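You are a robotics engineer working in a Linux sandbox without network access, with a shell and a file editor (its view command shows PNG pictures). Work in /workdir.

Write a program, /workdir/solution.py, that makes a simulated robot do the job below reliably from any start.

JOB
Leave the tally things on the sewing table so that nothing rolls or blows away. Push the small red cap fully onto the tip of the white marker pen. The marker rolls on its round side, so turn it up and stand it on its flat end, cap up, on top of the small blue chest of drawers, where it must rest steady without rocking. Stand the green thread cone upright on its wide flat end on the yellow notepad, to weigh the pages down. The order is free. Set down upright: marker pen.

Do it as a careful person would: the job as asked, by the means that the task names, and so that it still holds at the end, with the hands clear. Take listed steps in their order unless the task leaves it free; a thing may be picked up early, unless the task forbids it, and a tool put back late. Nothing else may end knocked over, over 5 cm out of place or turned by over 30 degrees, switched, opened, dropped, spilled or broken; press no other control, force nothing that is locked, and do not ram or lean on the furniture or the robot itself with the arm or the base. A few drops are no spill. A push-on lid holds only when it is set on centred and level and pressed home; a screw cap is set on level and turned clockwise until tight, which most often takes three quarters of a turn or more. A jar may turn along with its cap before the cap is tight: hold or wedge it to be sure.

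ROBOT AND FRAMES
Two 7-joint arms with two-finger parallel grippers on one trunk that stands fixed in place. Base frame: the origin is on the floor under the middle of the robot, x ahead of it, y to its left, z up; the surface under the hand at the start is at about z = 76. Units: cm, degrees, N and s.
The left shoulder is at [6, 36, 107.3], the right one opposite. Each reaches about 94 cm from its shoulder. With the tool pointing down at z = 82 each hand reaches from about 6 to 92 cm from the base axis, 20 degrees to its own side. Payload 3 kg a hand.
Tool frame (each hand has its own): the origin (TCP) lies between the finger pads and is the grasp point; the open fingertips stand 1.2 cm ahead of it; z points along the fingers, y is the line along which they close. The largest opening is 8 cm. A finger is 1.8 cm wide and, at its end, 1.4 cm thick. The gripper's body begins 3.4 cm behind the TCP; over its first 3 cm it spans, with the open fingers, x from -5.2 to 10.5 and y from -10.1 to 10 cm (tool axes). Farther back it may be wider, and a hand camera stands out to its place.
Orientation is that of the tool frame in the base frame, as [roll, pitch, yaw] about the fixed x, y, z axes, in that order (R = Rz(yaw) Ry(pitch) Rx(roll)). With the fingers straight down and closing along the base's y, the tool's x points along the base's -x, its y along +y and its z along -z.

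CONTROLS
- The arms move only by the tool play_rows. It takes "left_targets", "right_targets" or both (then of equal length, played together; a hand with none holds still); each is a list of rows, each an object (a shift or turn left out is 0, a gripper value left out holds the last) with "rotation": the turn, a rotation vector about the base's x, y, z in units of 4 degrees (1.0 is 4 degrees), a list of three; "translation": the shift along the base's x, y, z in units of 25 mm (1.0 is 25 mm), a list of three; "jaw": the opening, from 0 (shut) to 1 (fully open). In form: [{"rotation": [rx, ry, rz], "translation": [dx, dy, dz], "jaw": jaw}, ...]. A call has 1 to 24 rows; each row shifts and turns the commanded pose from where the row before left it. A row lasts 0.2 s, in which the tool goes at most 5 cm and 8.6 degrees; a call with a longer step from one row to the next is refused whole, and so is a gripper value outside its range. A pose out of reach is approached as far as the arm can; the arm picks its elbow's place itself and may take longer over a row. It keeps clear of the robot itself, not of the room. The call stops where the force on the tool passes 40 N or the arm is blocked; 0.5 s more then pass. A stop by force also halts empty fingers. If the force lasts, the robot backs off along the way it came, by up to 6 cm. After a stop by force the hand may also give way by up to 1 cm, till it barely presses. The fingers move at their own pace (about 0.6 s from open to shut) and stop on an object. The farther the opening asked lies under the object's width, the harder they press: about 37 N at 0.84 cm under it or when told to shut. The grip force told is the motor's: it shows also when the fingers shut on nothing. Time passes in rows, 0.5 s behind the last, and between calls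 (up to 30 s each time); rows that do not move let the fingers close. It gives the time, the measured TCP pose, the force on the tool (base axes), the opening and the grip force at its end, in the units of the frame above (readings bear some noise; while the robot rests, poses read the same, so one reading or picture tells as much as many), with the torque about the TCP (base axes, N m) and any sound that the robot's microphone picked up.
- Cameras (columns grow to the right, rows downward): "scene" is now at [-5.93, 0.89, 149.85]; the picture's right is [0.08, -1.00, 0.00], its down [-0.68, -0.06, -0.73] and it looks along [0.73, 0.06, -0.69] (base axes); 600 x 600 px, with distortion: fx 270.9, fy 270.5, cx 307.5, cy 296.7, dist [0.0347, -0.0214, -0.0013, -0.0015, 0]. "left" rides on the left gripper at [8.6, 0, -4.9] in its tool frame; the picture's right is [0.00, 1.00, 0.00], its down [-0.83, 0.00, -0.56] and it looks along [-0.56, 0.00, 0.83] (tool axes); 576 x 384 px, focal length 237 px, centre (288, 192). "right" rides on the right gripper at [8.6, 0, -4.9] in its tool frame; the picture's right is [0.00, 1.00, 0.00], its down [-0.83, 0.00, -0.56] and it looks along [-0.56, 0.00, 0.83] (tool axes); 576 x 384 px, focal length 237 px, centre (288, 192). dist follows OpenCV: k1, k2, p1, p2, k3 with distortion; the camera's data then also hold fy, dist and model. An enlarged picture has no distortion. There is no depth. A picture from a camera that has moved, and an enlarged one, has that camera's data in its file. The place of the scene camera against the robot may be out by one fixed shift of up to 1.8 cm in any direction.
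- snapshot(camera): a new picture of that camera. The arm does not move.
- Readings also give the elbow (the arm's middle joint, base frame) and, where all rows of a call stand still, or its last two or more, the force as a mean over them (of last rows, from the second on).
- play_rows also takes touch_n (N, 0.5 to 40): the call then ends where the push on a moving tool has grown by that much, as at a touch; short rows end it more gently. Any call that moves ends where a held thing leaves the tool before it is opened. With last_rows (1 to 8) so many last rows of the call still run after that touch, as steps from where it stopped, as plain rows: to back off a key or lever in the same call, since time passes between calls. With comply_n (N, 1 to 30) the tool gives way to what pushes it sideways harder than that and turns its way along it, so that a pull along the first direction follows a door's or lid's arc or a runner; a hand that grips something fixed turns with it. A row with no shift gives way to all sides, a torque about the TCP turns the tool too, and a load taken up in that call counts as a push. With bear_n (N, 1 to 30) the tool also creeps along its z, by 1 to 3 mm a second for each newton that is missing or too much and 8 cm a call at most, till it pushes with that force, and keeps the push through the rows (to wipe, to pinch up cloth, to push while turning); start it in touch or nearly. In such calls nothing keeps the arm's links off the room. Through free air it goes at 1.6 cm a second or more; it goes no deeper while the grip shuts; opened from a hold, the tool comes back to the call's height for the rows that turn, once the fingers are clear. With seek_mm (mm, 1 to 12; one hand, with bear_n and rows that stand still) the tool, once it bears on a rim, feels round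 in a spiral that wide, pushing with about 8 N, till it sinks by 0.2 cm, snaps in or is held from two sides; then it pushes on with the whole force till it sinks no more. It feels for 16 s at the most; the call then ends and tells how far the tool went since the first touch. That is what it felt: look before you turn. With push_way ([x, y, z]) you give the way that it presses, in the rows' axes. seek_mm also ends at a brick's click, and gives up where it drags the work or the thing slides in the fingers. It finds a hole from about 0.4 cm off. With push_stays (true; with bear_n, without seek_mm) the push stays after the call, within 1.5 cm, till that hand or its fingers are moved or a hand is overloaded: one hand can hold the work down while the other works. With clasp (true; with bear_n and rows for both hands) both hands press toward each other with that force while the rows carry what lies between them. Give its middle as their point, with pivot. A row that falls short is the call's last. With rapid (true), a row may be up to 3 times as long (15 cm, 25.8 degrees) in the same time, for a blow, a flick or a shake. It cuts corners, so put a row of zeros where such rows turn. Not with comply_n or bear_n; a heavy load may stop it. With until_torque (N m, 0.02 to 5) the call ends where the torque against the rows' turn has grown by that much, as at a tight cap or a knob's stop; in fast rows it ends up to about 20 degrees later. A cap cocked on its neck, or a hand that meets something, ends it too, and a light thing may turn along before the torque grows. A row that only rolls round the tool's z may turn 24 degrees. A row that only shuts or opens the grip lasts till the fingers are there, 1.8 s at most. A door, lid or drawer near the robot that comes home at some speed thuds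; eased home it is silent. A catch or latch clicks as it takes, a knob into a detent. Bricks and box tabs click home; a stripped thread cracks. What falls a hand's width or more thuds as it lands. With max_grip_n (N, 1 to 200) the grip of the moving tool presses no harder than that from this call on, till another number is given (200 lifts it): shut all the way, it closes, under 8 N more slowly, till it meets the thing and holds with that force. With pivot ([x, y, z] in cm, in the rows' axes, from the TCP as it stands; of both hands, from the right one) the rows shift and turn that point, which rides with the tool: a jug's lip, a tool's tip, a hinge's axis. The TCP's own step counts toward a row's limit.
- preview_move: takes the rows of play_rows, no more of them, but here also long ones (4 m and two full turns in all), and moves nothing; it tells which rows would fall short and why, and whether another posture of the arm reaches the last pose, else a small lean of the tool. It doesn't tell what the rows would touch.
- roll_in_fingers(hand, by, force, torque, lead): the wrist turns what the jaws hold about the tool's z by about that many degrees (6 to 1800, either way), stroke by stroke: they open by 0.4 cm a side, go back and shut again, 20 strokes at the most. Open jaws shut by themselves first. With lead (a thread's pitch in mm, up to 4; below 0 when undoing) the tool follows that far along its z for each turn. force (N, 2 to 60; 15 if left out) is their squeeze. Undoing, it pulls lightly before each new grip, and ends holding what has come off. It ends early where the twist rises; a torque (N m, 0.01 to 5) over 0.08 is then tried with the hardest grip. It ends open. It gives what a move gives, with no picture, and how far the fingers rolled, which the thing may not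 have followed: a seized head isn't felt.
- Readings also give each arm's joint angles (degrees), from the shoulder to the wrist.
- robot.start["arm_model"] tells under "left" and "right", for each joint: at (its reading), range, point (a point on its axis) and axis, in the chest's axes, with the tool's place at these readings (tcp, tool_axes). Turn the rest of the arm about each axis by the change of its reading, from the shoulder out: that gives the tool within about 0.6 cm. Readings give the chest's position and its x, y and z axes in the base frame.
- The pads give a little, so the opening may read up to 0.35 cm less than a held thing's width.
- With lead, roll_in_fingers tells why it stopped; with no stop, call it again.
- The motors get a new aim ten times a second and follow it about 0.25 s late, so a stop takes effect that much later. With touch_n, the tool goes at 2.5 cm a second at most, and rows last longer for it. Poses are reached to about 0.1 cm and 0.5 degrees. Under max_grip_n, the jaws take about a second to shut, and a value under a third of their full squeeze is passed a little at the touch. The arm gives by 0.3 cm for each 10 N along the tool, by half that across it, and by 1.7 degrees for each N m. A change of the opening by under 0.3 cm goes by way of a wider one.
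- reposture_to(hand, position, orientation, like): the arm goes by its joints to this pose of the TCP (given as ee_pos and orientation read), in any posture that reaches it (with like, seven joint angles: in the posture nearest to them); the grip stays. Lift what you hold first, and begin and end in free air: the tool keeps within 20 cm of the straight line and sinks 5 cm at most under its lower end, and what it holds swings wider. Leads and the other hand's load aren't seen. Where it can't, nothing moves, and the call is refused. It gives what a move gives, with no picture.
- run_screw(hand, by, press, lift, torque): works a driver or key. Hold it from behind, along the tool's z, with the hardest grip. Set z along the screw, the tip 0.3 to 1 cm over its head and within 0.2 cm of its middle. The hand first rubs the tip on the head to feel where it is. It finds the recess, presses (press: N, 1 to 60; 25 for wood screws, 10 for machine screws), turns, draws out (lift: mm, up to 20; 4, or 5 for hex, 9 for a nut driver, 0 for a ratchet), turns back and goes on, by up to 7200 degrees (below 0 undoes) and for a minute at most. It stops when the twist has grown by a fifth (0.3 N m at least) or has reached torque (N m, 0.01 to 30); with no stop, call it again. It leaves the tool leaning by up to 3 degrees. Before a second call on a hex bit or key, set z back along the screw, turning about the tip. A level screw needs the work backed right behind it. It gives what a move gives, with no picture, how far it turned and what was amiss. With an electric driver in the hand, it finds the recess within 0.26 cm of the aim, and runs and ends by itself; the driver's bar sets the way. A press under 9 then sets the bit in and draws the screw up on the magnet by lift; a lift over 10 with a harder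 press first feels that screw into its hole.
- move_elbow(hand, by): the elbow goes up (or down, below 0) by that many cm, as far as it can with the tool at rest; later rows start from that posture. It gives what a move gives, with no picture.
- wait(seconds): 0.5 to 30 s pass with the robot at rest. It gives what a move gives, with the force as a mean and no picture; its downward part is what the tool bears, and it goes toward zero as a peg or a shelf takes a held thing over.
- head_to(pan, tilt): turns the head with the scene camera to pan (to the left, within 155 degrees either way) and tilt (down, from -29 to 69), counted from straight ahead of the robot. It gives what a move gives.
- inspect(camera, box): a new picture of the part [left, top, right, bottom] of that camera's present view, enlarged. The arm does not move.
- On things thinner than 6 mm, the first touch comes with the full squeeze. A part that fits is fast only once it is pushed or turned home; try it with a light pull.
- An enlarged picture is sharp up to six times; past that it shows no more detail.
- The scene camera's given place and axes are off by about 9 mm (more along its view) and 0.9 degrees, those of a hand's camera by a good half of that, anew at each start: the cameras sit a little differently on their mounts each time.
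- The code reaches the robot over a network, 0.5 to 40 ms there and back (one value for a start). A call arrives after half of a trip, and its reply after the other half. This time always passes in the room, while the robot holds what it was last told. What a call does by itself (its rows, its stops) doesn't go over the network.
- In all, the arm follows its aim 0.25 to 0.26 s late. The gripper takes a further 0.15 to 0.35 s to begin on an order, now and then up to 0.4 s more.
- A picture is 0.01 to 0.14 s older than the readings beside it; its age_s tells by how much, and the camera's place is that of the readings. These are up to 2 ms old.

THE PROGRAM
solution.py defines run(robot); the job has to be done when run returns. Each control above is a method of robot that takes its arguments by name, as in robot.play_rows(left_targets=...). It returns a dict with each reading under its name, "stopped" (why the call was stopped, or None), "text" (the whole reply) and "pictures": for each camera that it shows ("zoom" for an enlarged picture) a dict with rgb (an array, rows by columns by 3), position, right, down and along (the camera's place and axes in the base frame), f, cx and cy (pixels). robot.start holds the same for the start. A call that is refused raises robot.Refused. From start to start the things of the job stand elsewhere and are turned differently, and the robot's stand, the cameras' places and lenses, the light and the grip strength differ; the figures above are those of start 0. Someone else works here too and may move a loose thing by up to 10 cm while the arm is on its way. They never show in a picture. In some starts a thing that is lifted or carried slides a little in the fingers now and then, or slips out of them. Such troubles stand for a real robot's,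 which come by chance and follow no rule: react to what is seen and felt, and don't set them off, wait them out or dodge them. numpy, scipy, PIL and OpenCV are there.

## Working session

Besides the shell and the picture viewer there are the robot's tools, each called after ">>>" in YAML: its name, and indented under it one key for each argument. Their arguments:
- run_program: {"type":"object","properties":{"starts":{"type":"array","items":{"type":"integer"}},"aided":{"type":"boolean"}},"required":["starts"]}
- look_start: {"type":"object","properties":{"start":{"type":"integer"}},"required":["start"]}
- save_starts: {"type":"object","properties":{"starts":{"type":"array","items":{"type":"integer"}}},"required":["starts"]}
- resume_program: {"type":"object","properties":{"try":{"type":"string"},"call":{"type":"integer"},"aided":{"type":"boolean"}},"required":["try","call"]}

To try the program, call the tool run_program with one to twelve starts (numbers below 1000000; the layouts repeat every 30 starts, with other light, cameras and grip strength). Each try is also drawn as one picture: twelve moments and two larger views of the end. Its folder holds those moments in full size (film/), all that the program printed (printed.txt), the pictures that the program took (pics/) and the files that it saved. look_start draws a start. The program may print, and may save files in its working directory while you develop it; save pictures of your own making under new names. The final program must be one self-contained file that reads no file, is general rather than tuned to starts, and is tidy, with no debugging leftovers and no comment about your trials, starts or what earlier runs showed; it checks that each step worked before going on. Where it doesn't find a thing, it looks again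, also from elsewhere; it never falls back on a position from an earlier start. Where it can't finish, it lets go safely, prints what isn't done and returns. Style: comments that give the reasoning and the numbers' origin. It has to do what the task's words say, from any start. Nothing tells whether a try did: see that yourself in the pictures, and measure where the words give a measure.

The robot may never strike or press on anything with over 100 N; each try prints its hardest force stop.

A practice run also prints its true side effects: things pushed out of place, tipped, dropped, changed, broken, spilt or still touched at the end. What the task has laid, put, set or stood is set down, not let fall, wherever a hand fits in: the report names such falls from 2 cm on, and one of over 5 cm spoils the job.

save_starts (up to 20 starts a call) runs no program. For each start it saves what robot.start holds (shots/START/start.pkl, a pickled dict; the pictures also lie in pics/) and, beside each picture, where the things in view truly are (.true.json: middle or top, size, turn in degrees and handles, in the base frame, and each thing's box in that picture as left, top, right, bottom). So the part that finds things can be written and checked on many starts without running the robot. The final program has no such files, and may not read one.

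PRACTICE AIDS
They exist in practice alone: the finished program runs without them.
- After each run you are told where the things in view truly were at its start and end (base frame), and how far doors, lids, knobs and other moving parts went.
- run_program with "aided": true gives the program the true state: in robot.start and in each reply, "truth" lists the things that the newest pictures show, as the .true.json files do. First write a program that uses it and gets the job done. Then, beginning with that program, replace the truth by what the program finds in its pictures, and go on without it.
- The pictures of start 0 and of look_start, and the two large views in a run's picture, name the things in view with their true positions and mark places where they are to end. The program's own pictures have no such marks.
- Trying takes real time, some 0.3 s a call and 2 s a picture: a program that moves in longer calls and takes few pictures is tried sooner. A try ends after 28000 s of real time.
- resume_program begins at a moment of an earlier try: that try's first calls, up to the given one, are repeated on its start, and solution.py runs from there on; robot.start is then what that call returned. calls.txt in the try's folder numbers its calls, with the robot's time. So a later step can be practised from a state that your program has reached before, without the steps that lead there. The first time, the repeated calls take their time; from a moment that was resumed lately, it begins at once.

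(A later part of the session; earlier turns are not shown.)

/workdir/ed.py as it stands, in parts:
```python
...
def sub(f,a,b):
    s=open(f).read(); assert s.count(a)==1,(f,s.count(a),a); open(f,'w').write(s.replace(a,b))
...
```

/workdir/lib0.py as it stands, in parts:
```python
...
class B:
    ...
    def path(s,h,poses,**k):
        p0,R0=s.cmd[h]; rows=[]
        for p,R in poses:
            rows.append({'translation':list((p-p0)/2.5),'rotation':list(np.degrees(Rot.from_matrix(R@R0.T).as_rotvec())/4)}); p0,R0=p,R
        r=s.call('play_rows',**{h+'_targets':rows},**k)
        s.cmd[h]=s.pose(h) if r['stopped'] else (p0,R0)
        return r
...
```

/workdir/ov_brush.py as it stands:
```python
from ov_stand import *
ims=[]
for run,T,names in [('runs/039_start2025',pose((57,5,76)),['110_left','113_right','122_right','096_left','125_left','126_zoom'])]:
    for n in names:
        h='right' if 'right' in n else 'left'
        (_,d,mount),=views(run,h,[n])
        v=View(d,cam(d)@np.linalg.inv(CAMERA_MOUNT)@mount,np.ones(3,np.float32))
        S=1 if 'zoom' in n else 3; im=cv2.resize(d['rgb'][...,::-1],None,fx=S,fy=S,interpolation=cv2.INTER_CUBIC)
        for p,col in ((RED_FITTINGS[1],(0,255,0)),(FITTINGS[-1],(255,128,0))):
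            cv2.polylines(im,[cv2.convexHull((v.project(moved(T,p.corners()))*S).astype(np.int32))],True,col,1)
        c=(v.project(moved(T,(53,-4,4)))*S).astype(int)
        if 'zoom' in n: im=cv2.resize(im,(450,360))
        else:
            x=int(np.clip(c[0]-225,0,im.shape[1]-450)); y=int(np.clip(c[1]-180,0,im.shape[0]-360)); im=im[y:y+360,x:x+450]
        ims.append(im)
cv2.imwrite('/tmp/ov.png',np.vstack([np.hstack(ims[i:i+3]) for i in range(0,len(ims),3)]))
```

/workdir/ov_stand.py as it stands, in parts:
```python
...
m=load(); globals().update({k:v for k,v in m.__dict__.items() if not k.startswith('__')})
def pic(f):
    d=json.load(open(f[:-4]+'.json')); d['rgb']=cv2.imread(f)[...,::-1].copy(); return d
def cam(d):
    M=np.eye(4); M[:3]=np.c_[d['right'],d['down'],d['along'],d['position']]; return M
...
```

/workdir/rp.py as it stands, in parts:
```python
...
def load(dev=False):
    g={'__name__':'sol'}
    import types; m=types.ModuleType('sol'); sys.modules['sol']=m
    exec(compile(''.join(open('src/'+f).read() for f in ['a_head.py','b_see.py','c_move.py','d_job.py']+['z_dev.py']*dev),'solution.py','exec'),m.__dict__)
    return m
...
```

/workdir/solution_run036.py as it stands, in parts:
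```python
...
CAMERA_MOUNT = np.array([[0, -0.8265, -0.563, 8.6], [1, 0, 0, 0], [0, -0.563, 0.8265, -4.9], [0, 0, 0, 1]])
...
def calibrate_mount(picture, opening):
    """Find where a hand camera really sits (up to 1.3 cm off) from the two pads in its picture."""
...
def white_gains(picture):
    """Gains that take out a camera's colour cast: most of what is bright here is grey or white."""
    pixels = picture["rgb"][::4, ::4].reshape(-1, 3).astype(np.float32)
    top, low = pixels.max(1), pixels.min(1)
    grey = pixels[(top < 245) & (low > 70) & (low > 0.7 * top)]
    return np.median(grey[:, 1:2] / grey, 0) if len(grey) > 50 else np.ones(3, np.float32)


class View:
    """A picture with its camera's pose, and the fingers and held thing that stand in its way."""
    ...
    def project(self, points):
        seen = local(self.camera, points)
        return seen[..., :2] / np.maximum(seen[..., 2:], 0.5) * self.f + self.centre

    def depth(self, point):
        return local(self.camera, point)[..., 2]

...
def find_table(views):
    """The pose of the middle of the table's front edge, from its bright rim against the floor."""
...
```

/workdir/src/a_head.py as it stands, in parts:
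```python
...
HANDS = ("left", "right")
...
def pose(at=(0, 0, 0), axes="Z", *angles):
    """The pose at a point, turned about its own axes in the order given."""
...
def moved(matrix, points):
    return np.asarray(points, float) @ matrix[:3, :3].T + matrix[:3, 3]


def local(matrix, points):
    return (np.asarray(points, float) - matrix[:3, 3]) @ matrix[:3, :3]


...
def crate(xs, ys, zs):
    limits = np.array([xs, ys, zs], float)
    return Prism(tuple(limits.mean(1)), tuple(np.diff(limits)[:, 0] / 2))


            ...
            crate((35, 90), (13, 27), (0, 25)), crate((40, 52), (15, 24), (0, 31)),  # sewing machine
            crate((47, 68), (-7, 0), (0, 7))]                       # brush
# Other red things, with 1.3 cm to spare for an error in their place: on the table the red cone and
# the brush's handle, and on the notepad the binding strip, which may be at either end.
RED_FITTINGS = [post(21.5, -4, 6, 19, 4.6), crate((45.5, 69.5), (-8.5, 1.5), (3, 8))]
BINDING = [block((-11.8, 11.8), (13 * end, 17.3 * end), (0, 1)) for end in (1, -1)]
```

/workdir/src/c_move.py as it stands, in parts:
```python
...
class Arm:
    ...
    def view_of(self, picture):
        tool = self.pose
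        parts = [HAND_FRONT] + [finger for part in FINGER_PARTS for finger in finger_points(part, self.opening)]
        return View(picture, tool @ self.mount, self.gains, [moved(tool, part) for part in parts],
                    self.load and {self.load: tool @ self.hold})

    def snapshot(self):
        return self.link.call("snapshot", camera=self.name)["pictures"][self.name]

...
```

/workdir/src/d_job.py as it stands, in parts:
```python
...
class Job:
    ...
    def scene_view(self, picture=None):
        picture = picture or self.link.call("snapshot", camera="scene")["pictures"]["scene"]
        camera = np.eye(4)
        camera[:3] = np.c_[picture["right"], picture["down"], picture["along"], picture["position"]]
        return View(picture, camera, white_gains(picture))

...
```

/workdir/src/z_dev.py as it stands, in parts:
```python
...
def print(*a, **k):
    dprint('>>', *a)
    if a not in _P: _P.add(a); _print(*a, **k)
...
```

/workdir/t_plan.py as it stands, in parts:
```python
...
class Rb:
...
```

```bash
cd /workdir; ls runs/039_start2025; cat runs/039_start2025/printed.txt; sed -n 60,130p runs/039_start2025/calls.txt | cut -c1-200; ls runs | tail -30; cat build.sh; cat src/z_dev.py; cat ov_stand.py
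```

```text
calls.txt
film
film.png
pics
printed.txt
solution.py
Setback: the marker pen has been moved.
Setback: the marker pen is no longer in the fingers.
Setback: no hand can take the marker pen where it has to go.
Setback: no hand can take the marker pen where it has to go.
Setback: no hand can take the marker pen where it has to go.
Setback: no hand can take the marker pen where it has to go.
Setback: no hand can take the marker pen where it has to go.
Setback: no hand can take the marker pen where it has to go.
Setback: no hand can take the marker pen where it has to go.
Setback: the cap slid to the fingertips.
Setback: no hand can take the marker pen where it has to go.
Not done: the marker does not stand capped on the chest.
60 92.3 s play_rows
61 92.4 s inspect
62 96.0 s play_rows
63 96.1 s inspect
64 98.7 s play_rows
65 100.2 s play_rows
66 101.4 s play_rows
67 101.4 s inspect
68 103.8 s play_rows
69 104.9 s play_rows
70 106.0 s play_rows
71 107.1 s play_rows
72 108.3 s play_rows
73 109.4 s play_rows
74 110.5 s play_rows
75 111.7 s play_rows
76 112.4 s play_rows
77 113.9 s play_rows
78 116.2 s play_rows
79 116.2 s snapshot
80 116.9 s inspect
81 121.2 s play_rows
82 121.2 s snapshot
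83 121.8 s snapshot
84 124.1 s play_rows
85 124.1 s snapshot
86 127.4 s play_rows
87 127.4 s snapshot
88 130.7 s play_rows
89 130.7 s snapshot
90 132.6 s play_rows
91 132.7 s snapshot
92 133.6 s inspect
93 136.3 s play_rows
94 136.3 s snapshot
95 137.1 s inspect
96 139.9 s play_rows
97 140.0 s snapshot
98 141.3 s inspect
99 141.6 s inspect
100 141.9 s inspect
101 144.5 s play_rows
102 144.5 s snapshot
103 147.8 s play_rows
104 147.8 s snapshot
105 148.6 s inspect
106 149.6 s snapshot
107 152.0 s play_rows
108 152.0 s snapshot
109 155.2 s play_rows
110 155.3 s snapshot
111 158.4 s play_rows
112 158.4 s snapshot
113 161.0 s play_rows
114 161.0 s snapshot
115 161.7 s inspect
116 164.2 s play_rows
117 164.2 s snapshot
118 164.8 s inspect
119 165.2 s inspect
120 165.5 s inspect
121 168.3 s play_rows
122 168.3 s snapshot
123 169.2 s inspect
124 169.6 s inspect
125 172.1 s play_rows
126 172.2 s snapshot
127 175.3 s play_rows
128 175.3 s snapshot
129 176.1 s inspect
130 178.1 s snapshot
036_start1005
036_start1006
036_start1007
036_start1008
036_start1009
036_start1010
036_start1011
037_start10
037_start15
037_start16
037_start2
037_start27
037_start7
038_start15
038_start18
038_start20
038_start22
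038_start26
039_start2022
039_start2023
039_start2024
039_start2025
039_start2026
039_start2027
039_start2028
039_start2029
039_start2030
039_start2031
039_start2032
039_start2033
#!/bin/bash
cd /workdir
if [ "$1" = final ]; then cat src/a_head.py src/b_see.py src/c_move.py src/d_job.py > solution.py
else cat src/a_head.py src/b_see.py src/c_move.py src/d_job.py src/z_dev.py $1 > solution.py; fi
python3 -c "import ast;ast.parse(open('solution.py').read())"


# ======================= DEV HOOKS
import pickle, time, traceback
np.set_printoptions(precision=2, suppress=True, linewidth=200)
_N = {PEN: 'marker pen', CAP: 'marker cap', CHEST: 'small parts chest', CONE: 'green thread cone', PAD: 'tally pad', CAPPED: 'marker pen'}
_LOG = []; _T = {}; _S = {'depth': 0, 'n': 0, 'link': None}
_F = []; _print = print
def dprint(*a): _F.append(' '.join(map(str, a)))
_P = set()
def print(*a, **k):
    dprint('>>', *a)
    if a not in _P: _P.add(a); _print(*a, **k)
_H = {}
def _slips(n, name, r):
    for arm in _S.get('arms', []):
        if not arm.load or name != 'play_rows' or arm.opening > 7:
            if not arm.load: _H.pop(arm.name, None)
            continue
        t = _T.get(_N[arm.load])
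        if not t or t.get('when') != r.get('time'): continue
        now = (arm.load, local(arm.pose, t['centre']))
        old = _H.get(arm.name)
        if old and old[0] is now[0] and np.linalg.norm(old[1] - now[1]) > 0.3:
            dprint(f"      #{n} SLIP {arm.load.name} by {now[1] - old[1]} z {t['centre']} tilt {t['tilt']} open {arm.opening} F {arm.reading('grip_force')} t={r['time']}")
        _H[arm.name] = now
def _moves(n, r):
    for t in r.get('truth') or []:
        old = _T.get(t['name'])
        held = [_N[a.load] for a in _S.get('arms', []) if a.load] + ['marker cap'] * any(a.load is CAPPED for a in _S.get('arms', []))
        if old and t['name'] in _N.values() and t['name'] not in held and np.linalg.norm(np.subtract(old['centre'], t['centre'])) > 1:
            dprint(f"      #{n} MOVED {t['name']} {old['centre']} {old.get('yaw')} -> {t['centre']} {t.get('yaw')} tilt {t.get('tilt')} t={r.get('time')}")
_init = Job.__init__
def _jinit(self, robot): _init(self, robot); _S['arms'] = self.arms
Job.__init__ = _jinit
_call = Link.call
def _tcall(self, name, **k):
    r = _call(self, name, **k); _S['n'] += 1; _S['link'] = self
    _moves(_S['n'], r)
    for t in r.get('truth') or []: _T[t['name']] = dict(t, when=r.get('time'))
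    _slips(_S['n'], name, r)
    _LOG.append((name, k, r))
    if r.get('stopped') or 'heard' in r['text'] or 'out of reach' in r['text']:
        dprint('      #%d' % _S['n'], 'STOP', r.get('stopped'), [l for l in r['text'].split('\n') if 'heard' in l or 'out of reach' in l])
    return r
Link.call = _tcall
def _err(shape, M):
    t = _T.get(_N[shape])
    if M is None or t is None: return 'n/a'
    c = moved(M, UP * (6.1 if shape is CAPPED else shape.height / 2) + (np.array([.17, 0, 0]) if shape is CAP else 0))
    return f"err {c - t['centre']} tilt {np.degrees(np.arccos(np.clip(M[2,2],-1,1))):.1f}/{t['tilt']} at {t['centre']}"
def _wrap(cls, name, after=None):
    f = getattr(cls, name)
    def g(self, *a, **k):
        t0 = time.process_time(); _S['depth'] += 1
        try: r = f(self, *a, **k)
        finally: _S['depth'] -= 1
        dprint('  ' * _S['depth'] + f"#{_S['n']} {name} {time.process_time() - t0:.1f}s", after(self, r, *a, **k) if after else '')
        return r
    setattr(cls, name, g)
def _hold(arm):
    H = arm.hold; a = H[:3, 2]; s = -H[:3, 3] @ a
    return f"along {s:.2f} off {moved(H, UP * s)} ang {np.degrees(np.arctan2(a[0], -a[2])):.1f} {np.degrees(np.arcsin(a[1])):.1f} clipy {H[1,0]:.2f} open {arm.opening}"
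_wrap(Job, 'look', lambda s, r, arm, view=None: arm.name + ' ' + ' | '.join(f"{sh.name[:5]} {_err(sh, M).split(' tilt')[0]}{'' if stands(M) else 'L'}" for sh, M in s.scene.things.items()))
_wrap(Job, 'focus', lambda s, r, arm, shape, p=None: f"{shape.name} {r} {_err(shape, s.scene.things.get(shape))}")
_wrap(Job, 'check_hold', lambda s, r, arm, p=None: f"{arm.load.name} {_hold(arm)} {_err(arm.load, arm.pose @ arm.hold)}")
_wrap(Job, 'plan', lambda s, r, arm, shape, o, st: f"{arm.name} {shape.name} {[tuple(np.round(g[[3,5]]).astype(int).tolist()) for g in r[0]]} {np.round(r[1])}")
_wrap(Job, 'slip_on', lambda s, r, arm: f"{r} pen {_T.get('marker pen',{}).get('centre')} {_T.get('marker pen',{}).get('tilt')} cap {_T.get('marker cap',{}).get('centre')}")
_wrap(Arm, 'travel', lambda s, r, *a, **k: f"{s.name} #{r} {s.aim} q {np.round(s.reading('joint angles')).astype(int)} t={s.link.readings['time']}")
for _n in ('take', 'set_down', 'press_home', 'peer', 'recover', 'give_up_load', 'lay_anew', 'make_way'): _wrap(Job, _n)
_run = run
def run(robot):
    for t in robot.start.get('truth') or []: _T[t['name']] = t
    try: _run(robot)
    except Exception: traceback.print_exc(file=__import__('sys').stdout)
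    finally:
        pickle.dump((robot.start, _LOG), open('log.pkl', 'wb')); open('dev.txt', 'w').write('\n'.join(_F) + '\n')
        _print('\n'.join([l.strip()[:110] for l in _F if 'SLIP' in l or 'MOVED' in l][:4]))
from rp import *
import json,cv2,glob
m=load(); globals().update({k:v for k,v in m.__dict__.items() if not k.startswith('__')})
def pic(f):
    d=json.load(open(f[:-4]+'.json')); d['rgb']=cv2.imread(f)[...,::-1].copy(); return d
def cam(d):
    M=np.eye(4); M[:3]=np.c_[d['right'],d['down'],d['along'],d['position']]; return M
def views(run,hand,names):
    mount=calibrate_mount(pic(f'{run}/pics/000_{hand}.png'),7.98)
    return [(n,pic(f'{run}/pics/{n}.png'),mount) for n in names]
MODEL=[post(14,-4,0,53,0.7),post(14,-4,0,0.6,2.2),post(6.5,-4,6.4,7.0,4.2),post(21.5,-4,6.4,7.0,4.2),post(6.5,-4,6,14.0,0.35),crate((6.5,21.5),(-4.5,-3.5),(5.5,6.5)),post(21.5,-4,7,17.5,3.2),post(21.5,-4,7,19,1.1)]
if __name__=='__main__':
  ims=[]
  for run,T,hand,names in [('runs/036_start1005',pose((57,5,76)),'left',['118_left','119_zoom','123_left','133_zoom','041_right','051_right'])]:
    for n in names:
        h='right' if 'right' in n else hand
        (_,d,mount),=views(run,h,[n])
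        v=View(d,cam(d)@np.linalg.inv(CAMERA_MOUNT)@mount,np.ones(3,np.float32))
        S=3; im=cv2.resize(d['rgb'][...,::-1],None,fx=S,fy=S,interpolation=cv2.INTER_CUBIC)
        for p in MODEL:
            c=moved(T,p.corners())
            if v.depth(c).min()<1: c=c.copy(); c[:,2]=np.minimum(c[:,2],92)
            cv2.polylines(im,[cv2.convexHull((v.project(c)*S).astype(np.int32))],True,(0,255,0),1)
        c=(v.project(moved(T,(14.5,-4,4)))*S).astype(int)
        if 'zoom' in n: im=cv2.resize(im,(750,500))
        else:
            x=int(np.clip(c[0]-375,0,im.shape[1]-750)); y=int(np.clip(c[1]-250,0,im.shape[0]-500)); im=im[y:y+500,x:x+750]
        ims.append(im)
  cv2.imwrite('/tmp/ov.png',np.vstack([np.hstack(ims[i:i+2]) for i in range(0,len(ims),2)]))
```

View /workdir/runs/039_start2025/film.png

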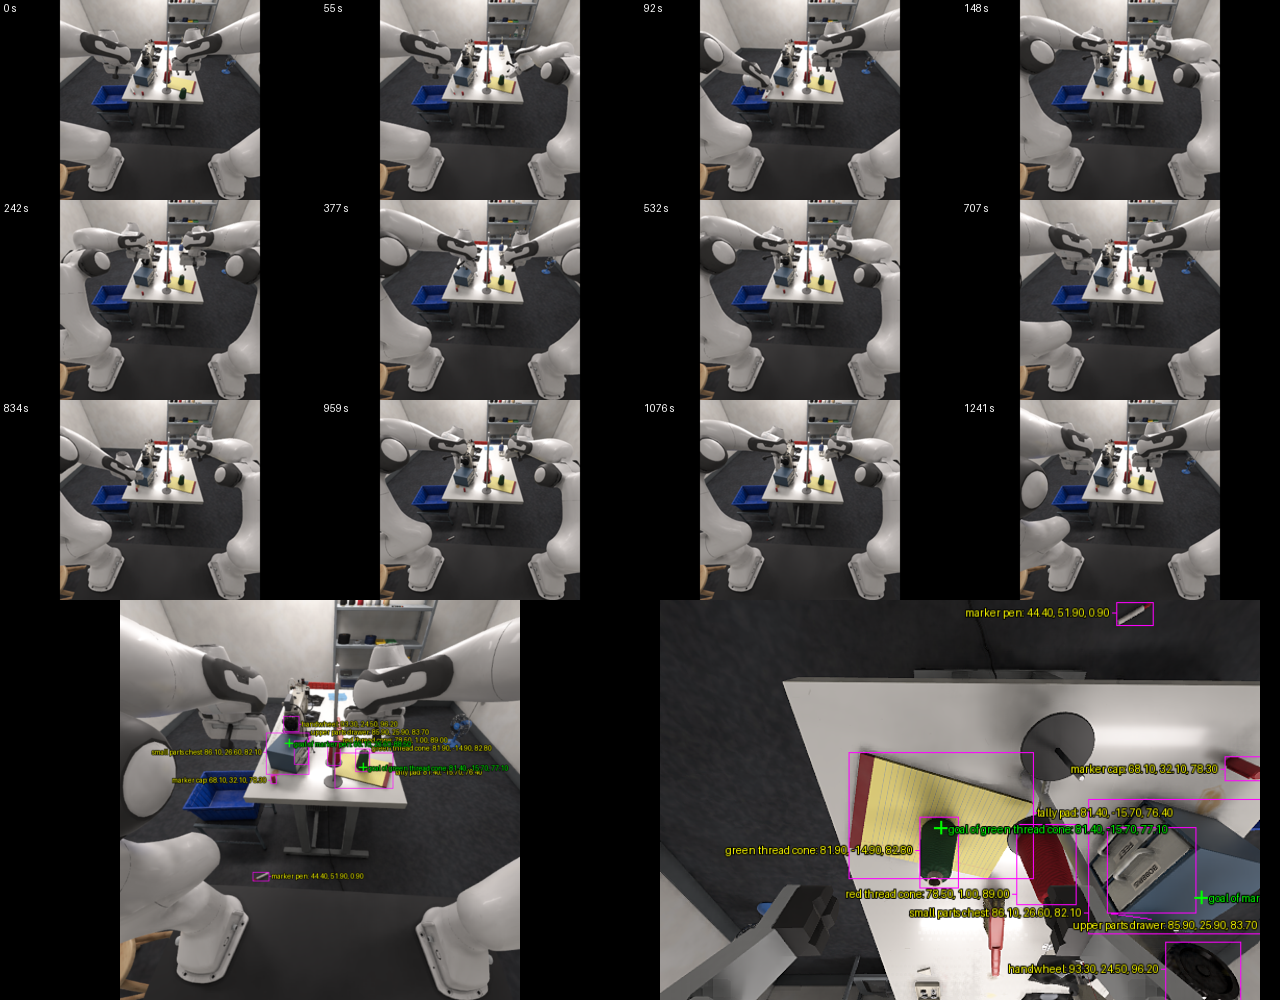

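```bash
cd /workdir; ls runs/039_start2025/pics | grep png | head -70 | tr '\n' ' '; echo; sed -n 40,62p runs/039_start2025/calls.txt; cat rp.py; cat mont.py; cat ed.py; cat lg.sh; ls shots | wc -l; ls shots | head -100 | tr '\n' ' '
```

```text
000_left.png 000_right.png 000_scene.png 001_zoom.png 002_zoom.png 005_right.png 006_zoom.png 008_zoom.png 011_zoom.png 019_zoom.png 039_zoom.png 040_right.png 050_right.png 051_zoom.png 054_right.png 057_left.png 058_zoom.png 061_zoom.png 065_left.png 066_zoom.png 068_zoom.png 071_left.png 072_zoom.png 075_zoom.png 077_zoom.png 082_zoom.png 096_left.png 097_zoom.png 100_left.png 101_scene.png 103_left.png 105_left.png 108_right.png 110_left.png 111_zoom.png 113_right.png 114_zoom.png 117_left.png 118_zoom.png 119_zoom.png 120_zoom.png 122_right.png 125_left.png 126_zoom.png 127_scene.png 129_left.png 131_left.png 134_right.png 136_left.png 137_zoom.png 139_right.png 140_zoom.png 141_zoom.png 142_zoom.png 145_left.png 146_zoom.png 147_zoom.png 149_right.png 151_left.png 152_zoom.png 153_scene.png 155_left.png 157_left.png 159_right.png 160_zoom.png 163_left.png 164_zoom.png 166_right.png 167_zoom.png 168_zoom.png 
40 53.5 s play_rows
41 55.4 s play_rows
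42 55.4 s snapshot
43 56.0 s inspect
44 61.1 s play_rows
45 61.1 s snapshot
46 67.4 s play_rows
47 67.4 s snapshot
48 67.9 s inspect
49 73.0 s play_rows
50 73.0 s inspect
51 74.2 s play_rows
52 74.9 s play_rows
53 77.3 s play_rows
54 77.3 s snapshot
55 78.1 s inspect
56 78.4 s inspect
57 84.8 s play_rows
58 84.9 s snapshot
59 85.9 s inspect
60 92.3 s play_rows
61 92.4 s inspect
62 96.0 s play_rows
"""Replay a logged run against the current sources (as far as the calls agree)."""
import pickle,sys,numpy as np
class End(BaseException): pass
class Fake:
    class Refused(Exception): pass
    def __init__(s,d,upto=None):
        s.start,s.log=pickle.load(open(d+'/log.pkl','rb')); s.i=0; s.upto=upto or len(s.log)
    def __getattr__(s,name):
        def f(**k):
            if s.i>=s.upto: raise End()
            n,kk,r=s.log[s.i]
            if n!=name: print('DIVERGED at',s.i,n,name); raise End()
            s.i+=1; return r
        return f
def load(dev=False):
    g={'__name__':'sol'}
    import types; m=types.ModuleType('sol'); sys.modules['sol']=m
    exec(compile(''.join(open('src/'+f).read() for f in ['a_head.py','b_see.py','c_move.py','d_job.py']+['z_dev.py']*dev),'solution.py','exec'),m.__dict__)
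    return m
def job_at(d,upto,dev=False):
    m=load(dev); r=Fake(d,upto); j=m.Job(r)
    try: j.run()
    except End: pass
    return m,j
import sys, cv2, numpy as np
out=sys.argv[1]; fs=sys.argv[2:]
ims=[]
for f in fs:
    im=cv2.imread(f)
    s=min(400/im.shape[1],290/im.shape[0]); im=cv2.resize(im,None,fx=s,fy=s,interpolation=cv2.INTER_AREA)
    c=np.zeros((290,400,3),np.uint8); c[:im.shape[0],:im.shape[1]]=im
    cv2.putText(c,f.split('/')[-1],(5,283),0,0.5,(0,255,255),1)
    ims.append(c)
while len(ims)%4: ims.append(np.zeros((290,400,3),np.uint8))
cv2.imwrite(out,np.vstack([np.hstack(ims[i:i+4]) for i in range(0,len(ims),4)]))
A,B,C,D,Z='src/a_head.py','src/b_see.py','src/c_move.py','src/d_job.py','src/z_dev.py'
def sub(f,a,b):
    s=open(f).read(); assert s.count(a)==1,(f,s.count(a),a); open(f,'w').write(s.replace(a,b))
def between(f,a,b,new):
    s=open(f).read(); i=s.index(a); j=s.index(b,i) if b else len(s); open(f,'w').write(s[:i]+new+s[j:])
#!/bin/bash
# lg.sh RUN START : condensed log
f=$(ls -d runs/$(printf %03d $1)_start$2)
( [ -f $f/dev.txt ] && cat $f/dev.txt || cat $f/printed.txt ) | grep -v 'binding strip' | grep -v '^  File\|^    [a-z~^]\|^ *[~^]' | sed 's/the force on the tool changed by as much as was asked; the commanded pose now lies on the row.s line, as far along as the tool got/TOUCH/; s/ err//g; s/  */ /g; s/ 0\. \]/]/g' | cut -c1-${3:-200}
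80
0 1 10 100 101 102 103 104 105 106 107 108 109 11 110 111 112 113 114 115 116 117 118 119 12 120 121 122 123 124 125 126 127 128 129 13 134 139 14 149 15 155 16 161 164 17 172 18 185 19 194 2 20 21 22 224 23 24 25 26 27 28 29 3 30 31 32 33 34 35 36 37 38 39 4 5 6 7 8 9 
```

```bash
cd /workdir; python3 - <<'E'
import json,glob,collections
c=collections.Counter()
for f in glob.glob('shots/*/pics/*.true.json'):
    d=json.load(open(f))
    for t in (d if isinstance(d,list) else d.get('things',[])): c[t['name']]+=1
print(c)
E
cat t_table.py | head -30; cat t_start.py | head -40; cat t_plan.py
```

```text
Counter({'marker pen': 240, 'small parts chest': 240, 'green thread cone': 240, 'tally pad': 240, 'marker cap': 240, 'red thread cone': 222, 'handwheel': 210, 'upper parts drawer': 168, 'lower parts drawer': 132, 'stitch length dial': 129, 'bobbin winder latch': 114, 'reverse lever': 87, 'bobbin winder spindle': 30, 'speed dial': 27, 'power switch': 18, 'spare presser foot': 15})
from t_plan import *
import os
np.set_printoptions(precision=2)
errs=[]
for s in sorted(map(int,os.listdir('shots'))):
    d=pickle.load(open(f'shots/{s}/start.pkl','rb')); r=Rb(); r.start=d; j=Job(r); p=d['pictures']
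    T=find_table([a.view_of(p[a.name]) for a in j.arms]+[j.scene_view(p['scene'])])
    th={}
    for c in('left','right','scene'):
        for t in json.load(open(f'shots/{s}/pics/000_{c}.true.json'))['things']: th[t['name']]=t
    if 'red thread cone' in th and T is not None:
        e=local(T,th['red thread cone']['centre'])-(21.5,-4,13); errs.append(e[:2]); 
        if np.abs(e).max()>0.5: print(s,e,heading_of(T[:3,0]))
errs=np.array(errs); print(len(errs),errs.mean(0),errs.std(0),np.abs(errs).max(0))
"""Survey on saved starts: mount quality, table pose and what the first looks find."""
from rp import *
import json,glob
np.set_printoptions(precision=1,suppress=True,linewidth=200)
m=load(); globals().update({k:v for k,v in m.__dict__.items() if not k.startswith('__')})
N={'marker pen':PEN,'marker cap':CAP,'small parts chest':CHEST,'green thread cone':CONE,'tally pad':PAD}
class Rb: Refused=KeyError
for s in map(int,sys.argv[1:]):
    d=pickle.load(open(f'shots/{s}/start.pkl','rb')); r=Rb(); r.start=d; j=Job(r)
    for a in j.arms: a.close_up=lambda pts,a=a: d['pictures'][a.name]
    th={}
    for c in('left','right','scene'):
        for t in json.load(open(f'shots/{s}/pics/000_{c}.true.json'))['things']: th[t['name']]=t
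    j.survey()
    T=j.scene.table
    o=f"{s} q {[round(0,2) for a in j.arms]} yaw {heading_of(T[:,0]):.1f} cap {local(T,th['marker cap']['centre'])[:2]}".replace('np.float64','')
    for n,sh in N.items():
        M=j.scene.things.get(sh)
        if M is None: o+=f' | {sh.name[:5]} -'; continue
        e=np.linalg.norm(moved(M,UP*sh.height/2)-th[n]['centre'])
        o+=f' | {sh.name[:5]} {e:.1f}'+'L'*(not stands(M))+' BAD'*int(e>2)
    print(o,flush=True)
"""Planner test with true poses and a kinematic stand-in for the robot."""
from rp import *
import json,time
np.set_printoptions(precision=0,suppress=True,linewidth=200)
m=load(); globals().update({k:v for k,v in m.__dict__.items() if not k.startswith('__')})
N={'marker pen':PEN,'marker cap':CAP,'small parts chest':CHEST,'green thread cone':CONE,'tally pad':PAD}
class Rb:
    Refused=KeyError
def setup(s):
    d=pickle.load(open(f'shots/{s}/start.pkl','rb')); r=Rb(); r.start=d; j=Job(r)
    th={}
    for c in('left','right','scene'):
        for t in json.load(open(f'shots/{s}/pics/000_{c}.true.json'))['things']: th[t['name']]=t
    yaw=45 if s==14 else 0
    T=pose(np.array(th['marker cap']['centre'])*[1,1,0]+[0,0,76],'Z',yaw)@pose((-6,-19.8,0))
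    j.scene=Scene(T)
    for a,o in zip(j.arms,j.arms[::-1]): a.scene,a.other=j.scene,o
    for n,sh in N.items():
        t=th[n]; M=(pose(t['centre'],'ZY',t['yaw']+90,90) if sh is PEN else pose(t['centre'],'Z',t['yaw']+90*(sh is CAP)))@pose(-UP*sh.height/2)
        if sh is CAP: M=M@pose((-.2,0,0))
        j.scene.things[sh]=M
    return j
OUT=[]
def play(self,stances,opening=None,cm=3.,degrees=7.,**o):
    steps=subdivide(np.vstack([self.aim,stances]),2,6)
    if self.load and len(stances)==4 and np.linalg.norm((steps[-1]-self.aim)[:2])>5 and self.load is not CONE: OUT.append('~'+'/'.join('%.0f,%.0f'%(self.scene.from_edge(p[:3]),p[2]-76) for p in np.array(stances)[[0,1,3]]))
    q,miss,_=self.chain.follow(self.reading('joint angles')[None],steps[None])
    self.aim=steps[-1]; T=tool_pose(self.aim); R=self.link.readings
    R[self.name+'_joint angles']=q[0,-1]; R[self.name+'_ee_pos']=T[:3,3]; R[self.name+'_orientation']=Rotation.from_matrix(T[:3,:3]).as_euler('xyz',degrees=True)
    if opening is not None: R[self.name+'_opening']=opening
    if miss.max()>.5: OUT.append('MISS%.1f'%miss.max())
    if o.get('touch_n')==2:
        self.aim=shifted(self.aim,UP*1.2); R[self.name+'_ee_pos']=self.aim[:3]; return 'touch'
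def grip(self,o,**k): self.link.readings[self.name+'_opening']=o or self.width
Job.survey=lambda s:None
Arm.play=play; Arm.grip=grip
Job.look=lambda *a:None; Job.check_hold=lambda *a:None; Job.press_home=lambda s,arm:arm.go([shifted(arm.aim,-UP*1.5)]) or True; Arm.close_up=lambda *a:None
def focus(self,arm,shape,p=None): arm.width=GRIPS[shape].width; return True
Job.focus=focus
_t=Arm.travel
def travel(self,goals,opening=None,**k):
    a=self.aim; p=None
    i=_t(self,goals,opening)
    c=self.cost(self.aim[None,None].repeat(2,1),self.reading('joint angles'),self.opening,self.scene.obstacles(),self.load and (self.load,self.hold))[0][0]
    if np.abs(a-self.aim)[:2].max()>1 or abs(a[2]-self.aim[2])<.1: OUT.append(f"{self.name[0]}{'#%d'%i if i else ''}{self.aim[[0,1,3,5]].round().astype(int).tolist()}c{c:.0f}".replace(' ',''))
    return i
Arm.travel=travel
if __name__=='__main__':
  for s in map(int,sys.argv[1:]) if len(sys.argv)>1 else range(30):
    j=setup(s); OUT.clear(); t0=time.time()
    try:
        OUT.append(str(j.run()))
    except Trouble as e: OUT.append('TROUBLE '+str(e))
    print(s,' '.join(OUT),'%.0fs'%(time.time()-t0),flush=True)
```

```bash
cd /workdir; cat > t_brush.py <<'E'
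from t_plan import *
import os
ims=[];acc={}
gx,gy=np.meshgrid(np.arange(72,38,-0.125),np.arange(8,-18,-0.125),indexing='ij')
for s in range(30):
    d=pickle.load(open(f'shots/{s}/start.pkl','rb')); r=Rb(); r.start=d; j=Job(r); p=d['pictures']
    vs=[a.view_of(p[a.name]) for a in j.arms]+[j.scene_view(p['scene'])]
    T=find_table(vs)
    v=vs[2]
    P=moved(T,np.dstack([gx,gy,np.full(gx.shape,4.0)]))
    px=v.project(P).astype(np.float32)-0.5
    im=cv2.remap(np.clip(v.image,0,255).astype(np.uint8),px[...,0],px[...,1],cv2.INTER_CUBIC)[...,::-1].copy()
    for (x0,x1),(y0,y1),col in (((45.5,69.5),(-8.5,1.5),(0,255,0)),):
        cv2.rectangle(im,(int((8-y1)*8),int((72-x1)*8)),(int((8-y0)*8),int((72-x0)*8)),col,1)
    cv2.putText(im,str(s),(3,15),0,0.5,(255,0,0),2)
    ims.append(im)
cv2.imwrite('/tmp/ov.png',np.vstack([np.hstack(ims[i:i+8]+[ims[0]*0]*(8-len(ims[i:i+8]))) for i in range(0,len(ims),8)]))
E
OMP_NUM_THREADS=1 python3 t_brush.py
```

```text
(no output)
```

View /tmp/ov.png

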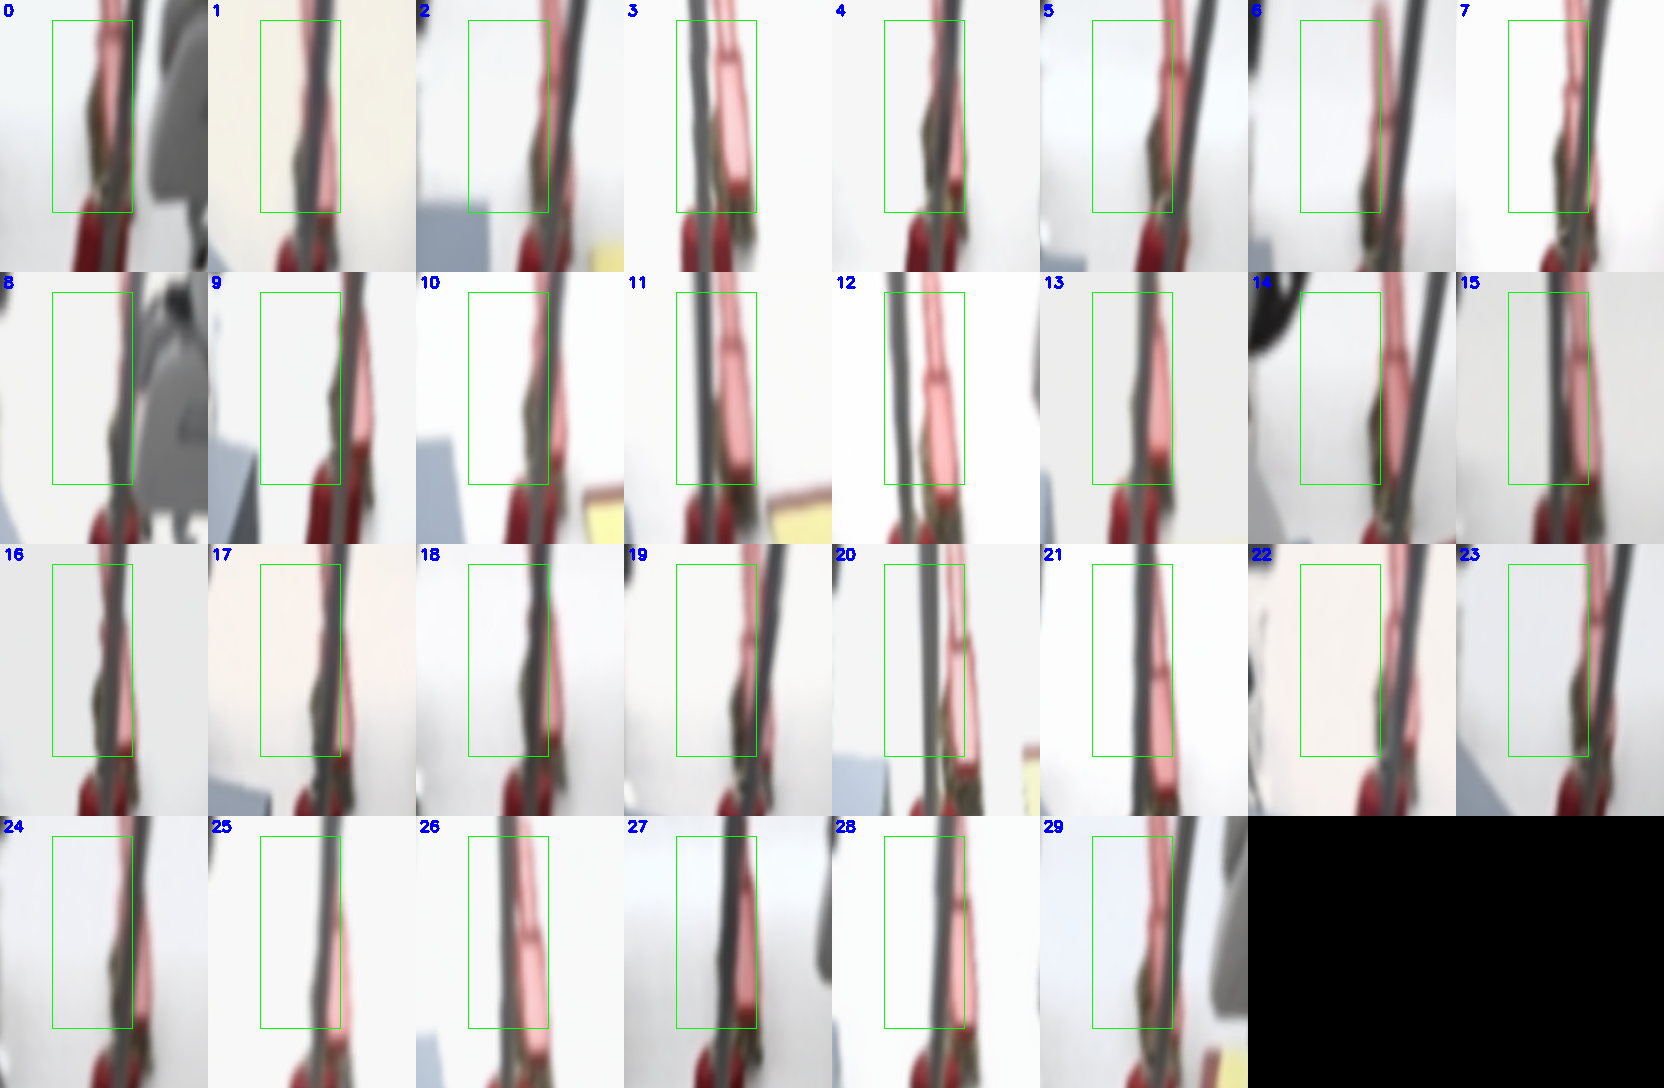

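```bash
cd /workdir; cat > t_brush2.py <<'E'
from ov_stand import *
import os
run='runs/039_start2025'; T=pose((57,5,76))
mounts={h:calibrate_mount(pic(f'{run}/pics/000_{h}.png'),7.98) for h in HANDS}
gains={h:white_gains(pic(f'{run}/pics/000_{h}.png')) for h in HANDS}
G=np.stack(np.meshgrid(np.arange(38,76,.5),np.arange(-16,4,.5),np.arange(0,10,.5),indexing='ij'),-1)
P=moved(T,G.reshape(-1,3))
seen=np.zeros(len(P));red=np.zeros(len(P));dark=np.zeros(len(P)); n=0; cams=[]
for f in sorted(glob.glob(run+'/pics/*_left.png')+glob.glob(run+'/pics/*_right.png')):
    h='right' if 'right' in f else 'left'; d=pic(f)
    C=cam(d)@np.linalg.inv(CAMERA_MOUNT)@mounts[h]
    if any(np.linalg.norm(C[:3,3]-c)<2 for c in cams): continue
    v=View(d,C,gains[h])
    px=v.project(P); ok=(v.depth(P)>3)&(px>2).all(1)&(px<v.size-2).all(1)
    if ok.mean()<.9: continue
    r,g,b=np.moveaxis(v.image,-1,0); m=(r-np.maximum(g,b))>0.07*r+4
    i=px[ok].astype(int); val=m[i[:,1],i[:,0]]
    if val.mean()<.02: continue
    cams.append(C[:3,3]); n+=1
    seen[ok]+=1; red[ok]+=val; dark[ok]+=val|(v.image.max(2)[i[:,1],i[:,0]]<110)
    print(os.path.basename(f),local(T,C[:3,3]).round(),round(val.mean(),2))
for nm,a in (('red',red),('any',dark)):
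  fr=a/np.maximum(seen,1)
  for th in (.6,.75,.9):
    Q=G.reshape(-1,3)[fr>th]
    if len(Q): print(nm,th,len(Q),Q.min(0),Q.max(0))
Q=G.reshape(-1,3)[red/np.maximum(seen,1)>.7]
for x in range(42,74,2):
    q=Q[np.abs(Q[:,0]-x)<.3]
    if len(q): print(x,q[:,1].min(),q[:,1].max(),q[:,2].min(),q[:,2].max())
E
OMP_NUM_THREADS=1 python3 t_brush2.py
```

```text
000_left.png [-12.  28.  34.] 0.12
000_right.png [ -5. -16.  33.] 0.15
054_right.png [ -5. -16.  36.] 0.15
096_left.png [ 6. 38. 24.] 0.21
110_left.png [15. 22. 32.] 0.1
113_right.png [  6. -23.  29.] 0.15
117_left.png [ 3. 17. 32.] 0.08
122_right.png [ 22. -31.  29.] 0.17
322_left.png [ 3. 35. 18.] 0.05
423_left.png [ 1. 27. 18.] 0.21
475_left.png [-12.  28.  37.] 0.09
653_left.png [ 0. 19. 18.] 0.08
658_left.png [ 2. 24. 18.] 0.21
758_left.png [ 2. 33. 18.] 0.11
red 0.6 1868 [ 42.5 -10.    3. ] [73.5 -5.   7.5]
red 0.75 797 [ 43.  -10.    3.5] [72.5 -5.5  7.5]
any 0.6 9332 [ 38. -13.   0.] [75.5  3.5  9.5]
any 0.75 4493 [ 38.  -10.5   0. ] [74.   3.5  9.5]
any 0.9 830 [ 38. -10.   0.] [73.  2.  9.]
44 -8.5 -7.0 4.5 6.5
46 -10.0 -6.5 4.0 6.5
48 -10.0 -6.0 3.5 6.5
50 -9.5 -6.0 3.5 6.5
52 -9.5 -6.0 3.0 6.5
54 -9.5 -6.0 3.5 6.5
56 -9.0 -6.0 4.5 6.5
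58 -9.0 -6.0 5.0 7.0
60 -8.5 -6.0 5.0 7.0
62 -8.0 -6.0 4.5 7.0
64 -7.5 -6.0 5.5 7.5
66 -7.5 -5.5 6.5 7.5
68 -7.5 -5.5 6.5 7.5
70 -7.0 -5.5 5.5 7.0
72 -7.0 -5.5 5.5 7.0
```

```bash
cd /workdir; cat > e30.py <<'E'
from ed import *
sub(A,"crate((47, 68), (-7, 0), (0, 7))]                       # brush","crate((42.5, 73.5), (-11, -4.5), (0, 8))]               # brush")
sub(A,"crate((45.5, 69.5), (-8.5, 1.5), (3, 8))]","crate((41.7, 74.3), (-11.3, -4.2), (2.2, 8.8))]")
E
python3 e30.py; OMP_NUM_THREADS=1 python3 ov_brush.py; grep -l "no longer in the fingers" runs/*/printed.txt | sed 's/runs.//; s/.printed.txt//' | tr '\n' ' '; echo; for r in 030 031 032 033 034 035 036 039; do for d in runs/${r}_start*; do echo "$(basename $d): $(grep -h 'Setback\|Done\|Not done' $d/printed.txt | sort | uniq | sed 's/Setback: //' | tr '\n' '|' | cut -c1-170)"; done; done 2>/dev/null | grep -v ': Done.|$'
```

```text
017_start3 018_start11 018_start5 019_start18 019_start20 019_start21 021_start29 022_start0 022_start2 022_start4 025_start115 025_start30 025_start32 025_start38 028_start6 029_start40 030_start122 030_start71 030_start73 031_start56 031_start57 031_start58 031_start64 032_start80 033_start88 034_start84 036_start1005 037_start2 038_start18 039_start2025 
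030_start122: Done.|the cap is no longer in the fingers.|the marker pen is no longer in the fingers.|the marker pen is out of sight, and a search needs empty hands.|
030_start71: Done.|the cap is no longer in the fingers.|the green cone is no longer in the fingers.|
030_start73: Done.|the marker pen is no longer in the fingers.|
030_start76: Done.|the green cone does not show in the fingers as it should.|
031_start56: Done.|the green cone is no longer in the fingers.|
031_start57: Done.|the marker pen has been moved.|the marker pen is no longer in the fingers.|
031_start58: Done.|the green cone is no longer in the fingers.|the marker pen is no longer in the fingers.|
031_start63: Done.|the green cone does not show in the fingers as it should.|
031_start64: Done.|the marker pen is no longer in the fingers.|
032_start80: Not done: the marker does not stand capped on the chest.|no hand can take the cap where it has to go.|the green cone is no longer in the fingers.|the marker pen has been 
033_start80: Done.|no hand can take the marker pen where it has to go.|the marker pen has been moved.|
033_start86: Done.|the marker pen has been moved.|
033_start87: Done.|the cap slid to the fingertips.|the cap would not go home on the pen.|
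033_start88: Done.|the green cone slid to the fingertips.|the green cone was never where the last look had shown it.|the marker pen is no longer in the fingers.|
033_start89: Done.|the green cone does not show in the fingers as it should.|the green cone slid to the fingertips.|
033_start90: Done.|the cap slid to the fingertips.|
034_start84: Done.|the green cone is no longer in the fingers.|
034_start88: Done.|the green cone slid to the fingertips.|
035_start99: Done.|the green cone does not show in the fingers as it should.|
036_start1000: Done.|the green cone does not show in the fingers as it should.|the green cone slid to the fingertips.|
036_start1002: Done.|the marker pen has been moved.|
036_start1005: Not done: the marker does not stand capped on the chest.|no hand can take the cap where it has to go.|the cap is no longer in the fingers.|
039_start2023: Done.|the cap slid to the fingertips.|
039_start2024: Done.|the green cone slid to the fingertips.|
039_start2025: Not done: the marker does not stand capped on the chest.|no hand can take the marker pen where it has to go.|the cap slid to the fingertips.|the marker pen has been moved
039_start2029: Done.|the green cone slid to the fingertips.|
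039_start2033: Done.|the green cone has been moved.|the green cone slid to the fingertips.|
```

View /tmp/ov.png

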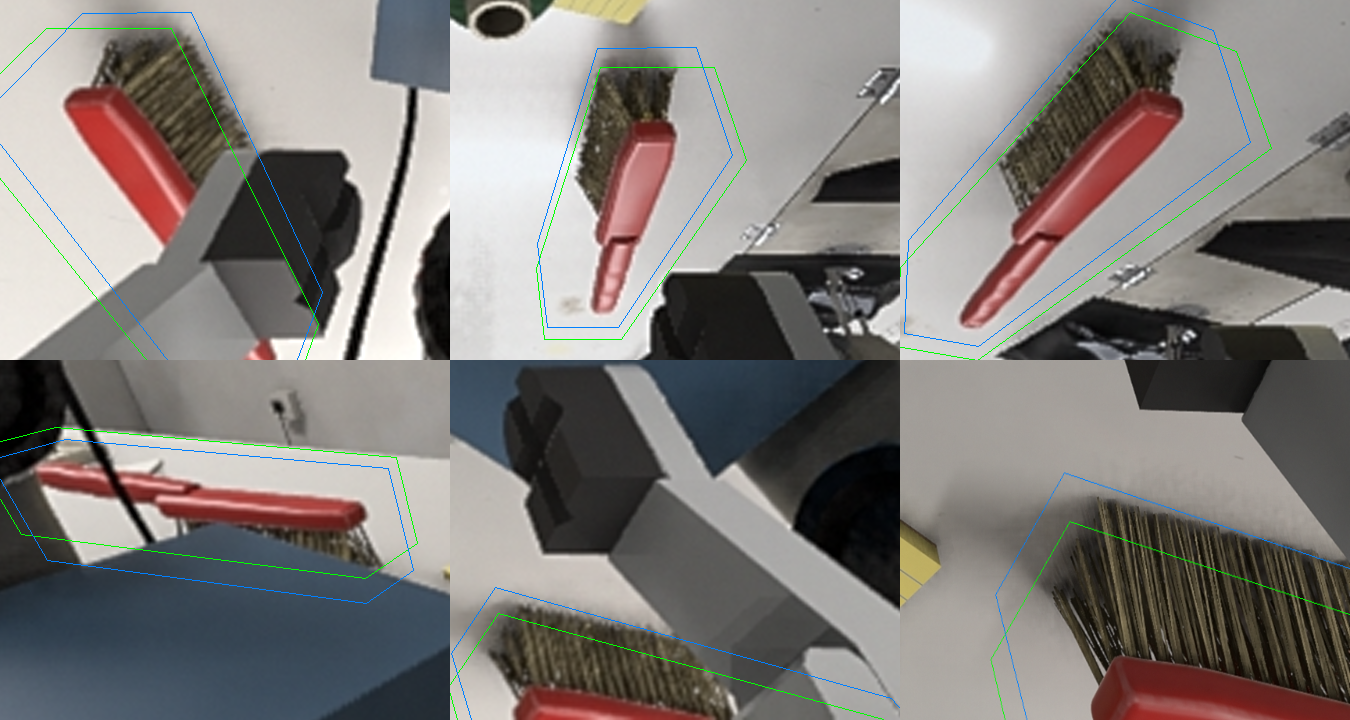

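```bash
cd /workdir; cp solution.py solution_run039.py; cat > solution.py <<'E'
def run(robot):
    s = robot.start
    print({k: s[k] for k in ("time", "left_ee_pos", "left_orientation", "left_opening", "left_grip_force", "left_force", "stopped") if k in s})
    print([l for l in s["text"].split("\n") if "heard" in l])
    for cam in ("left", "scene"):
        r = robot.snapshot(camera=cam)
        print(cam, [(t["name"], t["centre"], t.get("tilt"), t.get("yaw")) for t in r.get("truth", []) if "marker" in t["name"]])
E
```

```text
(no output)
```

>>> resume_program:
  try: "039_start2025"
  call: 74
  aided: true

```text
start 2025: the program ran to its end; ended at 110 s after 2 calls; force stops 0; side effects: none; picture: runs/040_start2025/film.png
truly, at the start (base frame, cm): marker pen middle [66.9, 35.9, 76.9], turned 124.0 degrees; small parts chest middle [86.1, 26.6, 82.1], turned -106.0 degrees; green thread cone middle [62.0, -15.0, 82.0], turned 180.0 degrees; tally pad middle [81.4, -15.7, 76.4], turned 162.0 degrees; red thread cone middle [78.5, 1.0, 89.0], turned 180.0 degrees; marker cap middle [63.0, 24.8, 78.3], turned 180.0 degrees; upper parts drawer middle [85.9, 25.9, 83.7], slid to 0.0 (shut 0.0, open 11.0); spare presser foot middle [82.5, 25.5, 78.1], turned -106.0 degrees; handwheel middle [93.3, 24.5, 96.2], turned to 0.0 degrees (shut 0.0, open 360.0); lower parts drawer middle [85.9, 25.9, 77.9], slid to 0.0 (shut 0.0, open 11.0)
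truly, at the end (base frame, cm): marker pen middle [63.5, 40.1, 82.2], turned -123.0 degrees; small parts chest middle [86.1, 26.6, 82.1], turned -106.0 degrees; green thread cone middle [81.8, -14.9, 82.8], turned 120.0 degrees; tally pad middle [81.4, -15.7, 76.4], turned 162.0 degrees; marker cap middle [63.0, 24.8, 78.3], turned 180.0 degrees; upper parts drawer middle [85.9, 25.9, 83.7], slid to 0.0 (shut 0.0, open 11.0); lower parts drawer middle [85.9, 25.9, 77.9], slid to 0.0 (shut 0.0, open 11.0); red thread cone middle [78.5, 1.0, 89.0], turned 180.0 degrees; handwheel middle [93.3, 24.5, 96.2], turned to 0.0 degrees (shut 0.0, open 360.0); reverse lever middle [101.3, 31.0, 86.8], turned to -0.0 degrees (shut 0.0, open 25.0); bobbin winder latch middle [98.3, 21.8, 102.0], turned to -35.0 degrees (shut -35.0, open 10.0)
truly, parts that move: upper parts drawer slides from 0 (shut) to 110 (open) mm: 0 at the start, 0 to 0 on the way, 0 at the end; handwheel turns from 0 (shut) to 360 (open) degrees: 0 at the start, 0 to 0 on the way, 0 at the end; lower parts drawer slides from 0 (shut) to 110 (open) mm: 0 at the start, 0 to 0 on the way, 0 at the end; bobbin winder latch turns from -35 (shut) to 10 (open) degrees: -35 at the start, -35 to -35 on the way, -35 at the end; reverse lever turns from 0 (shut) to 25 (open) degrees: -0 at the start, -0 to -0 on the way, -0 at the end; stitch length dial turns from -105 (shut) to 105 (open) degrees: -15 at the start, -15 to -15 on the way, -15 at the end
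{'time': 109.9, 'left_ee_pos': [63.41, 39.11, 85.88], 'left_orientation': [179.3, -73.5, -88.2], 'left_opening': 1.67, 'left_grip_force': 0.1, 'left_force': [-0.8, -0.1, 0.9], 'stopped': None}
[]
left [('marker pen', [63.4, 39.9, 82.1], 3, -123.0), ('marker cap', [63.0, 24.8, 78.3], 0, 180.0)]
scene [('marker pen', [63.5, 40.1, 82.2], 5, -123.0), ('marker cap', [63.0, 24.8, 78.3], 0, 180.0)]
```

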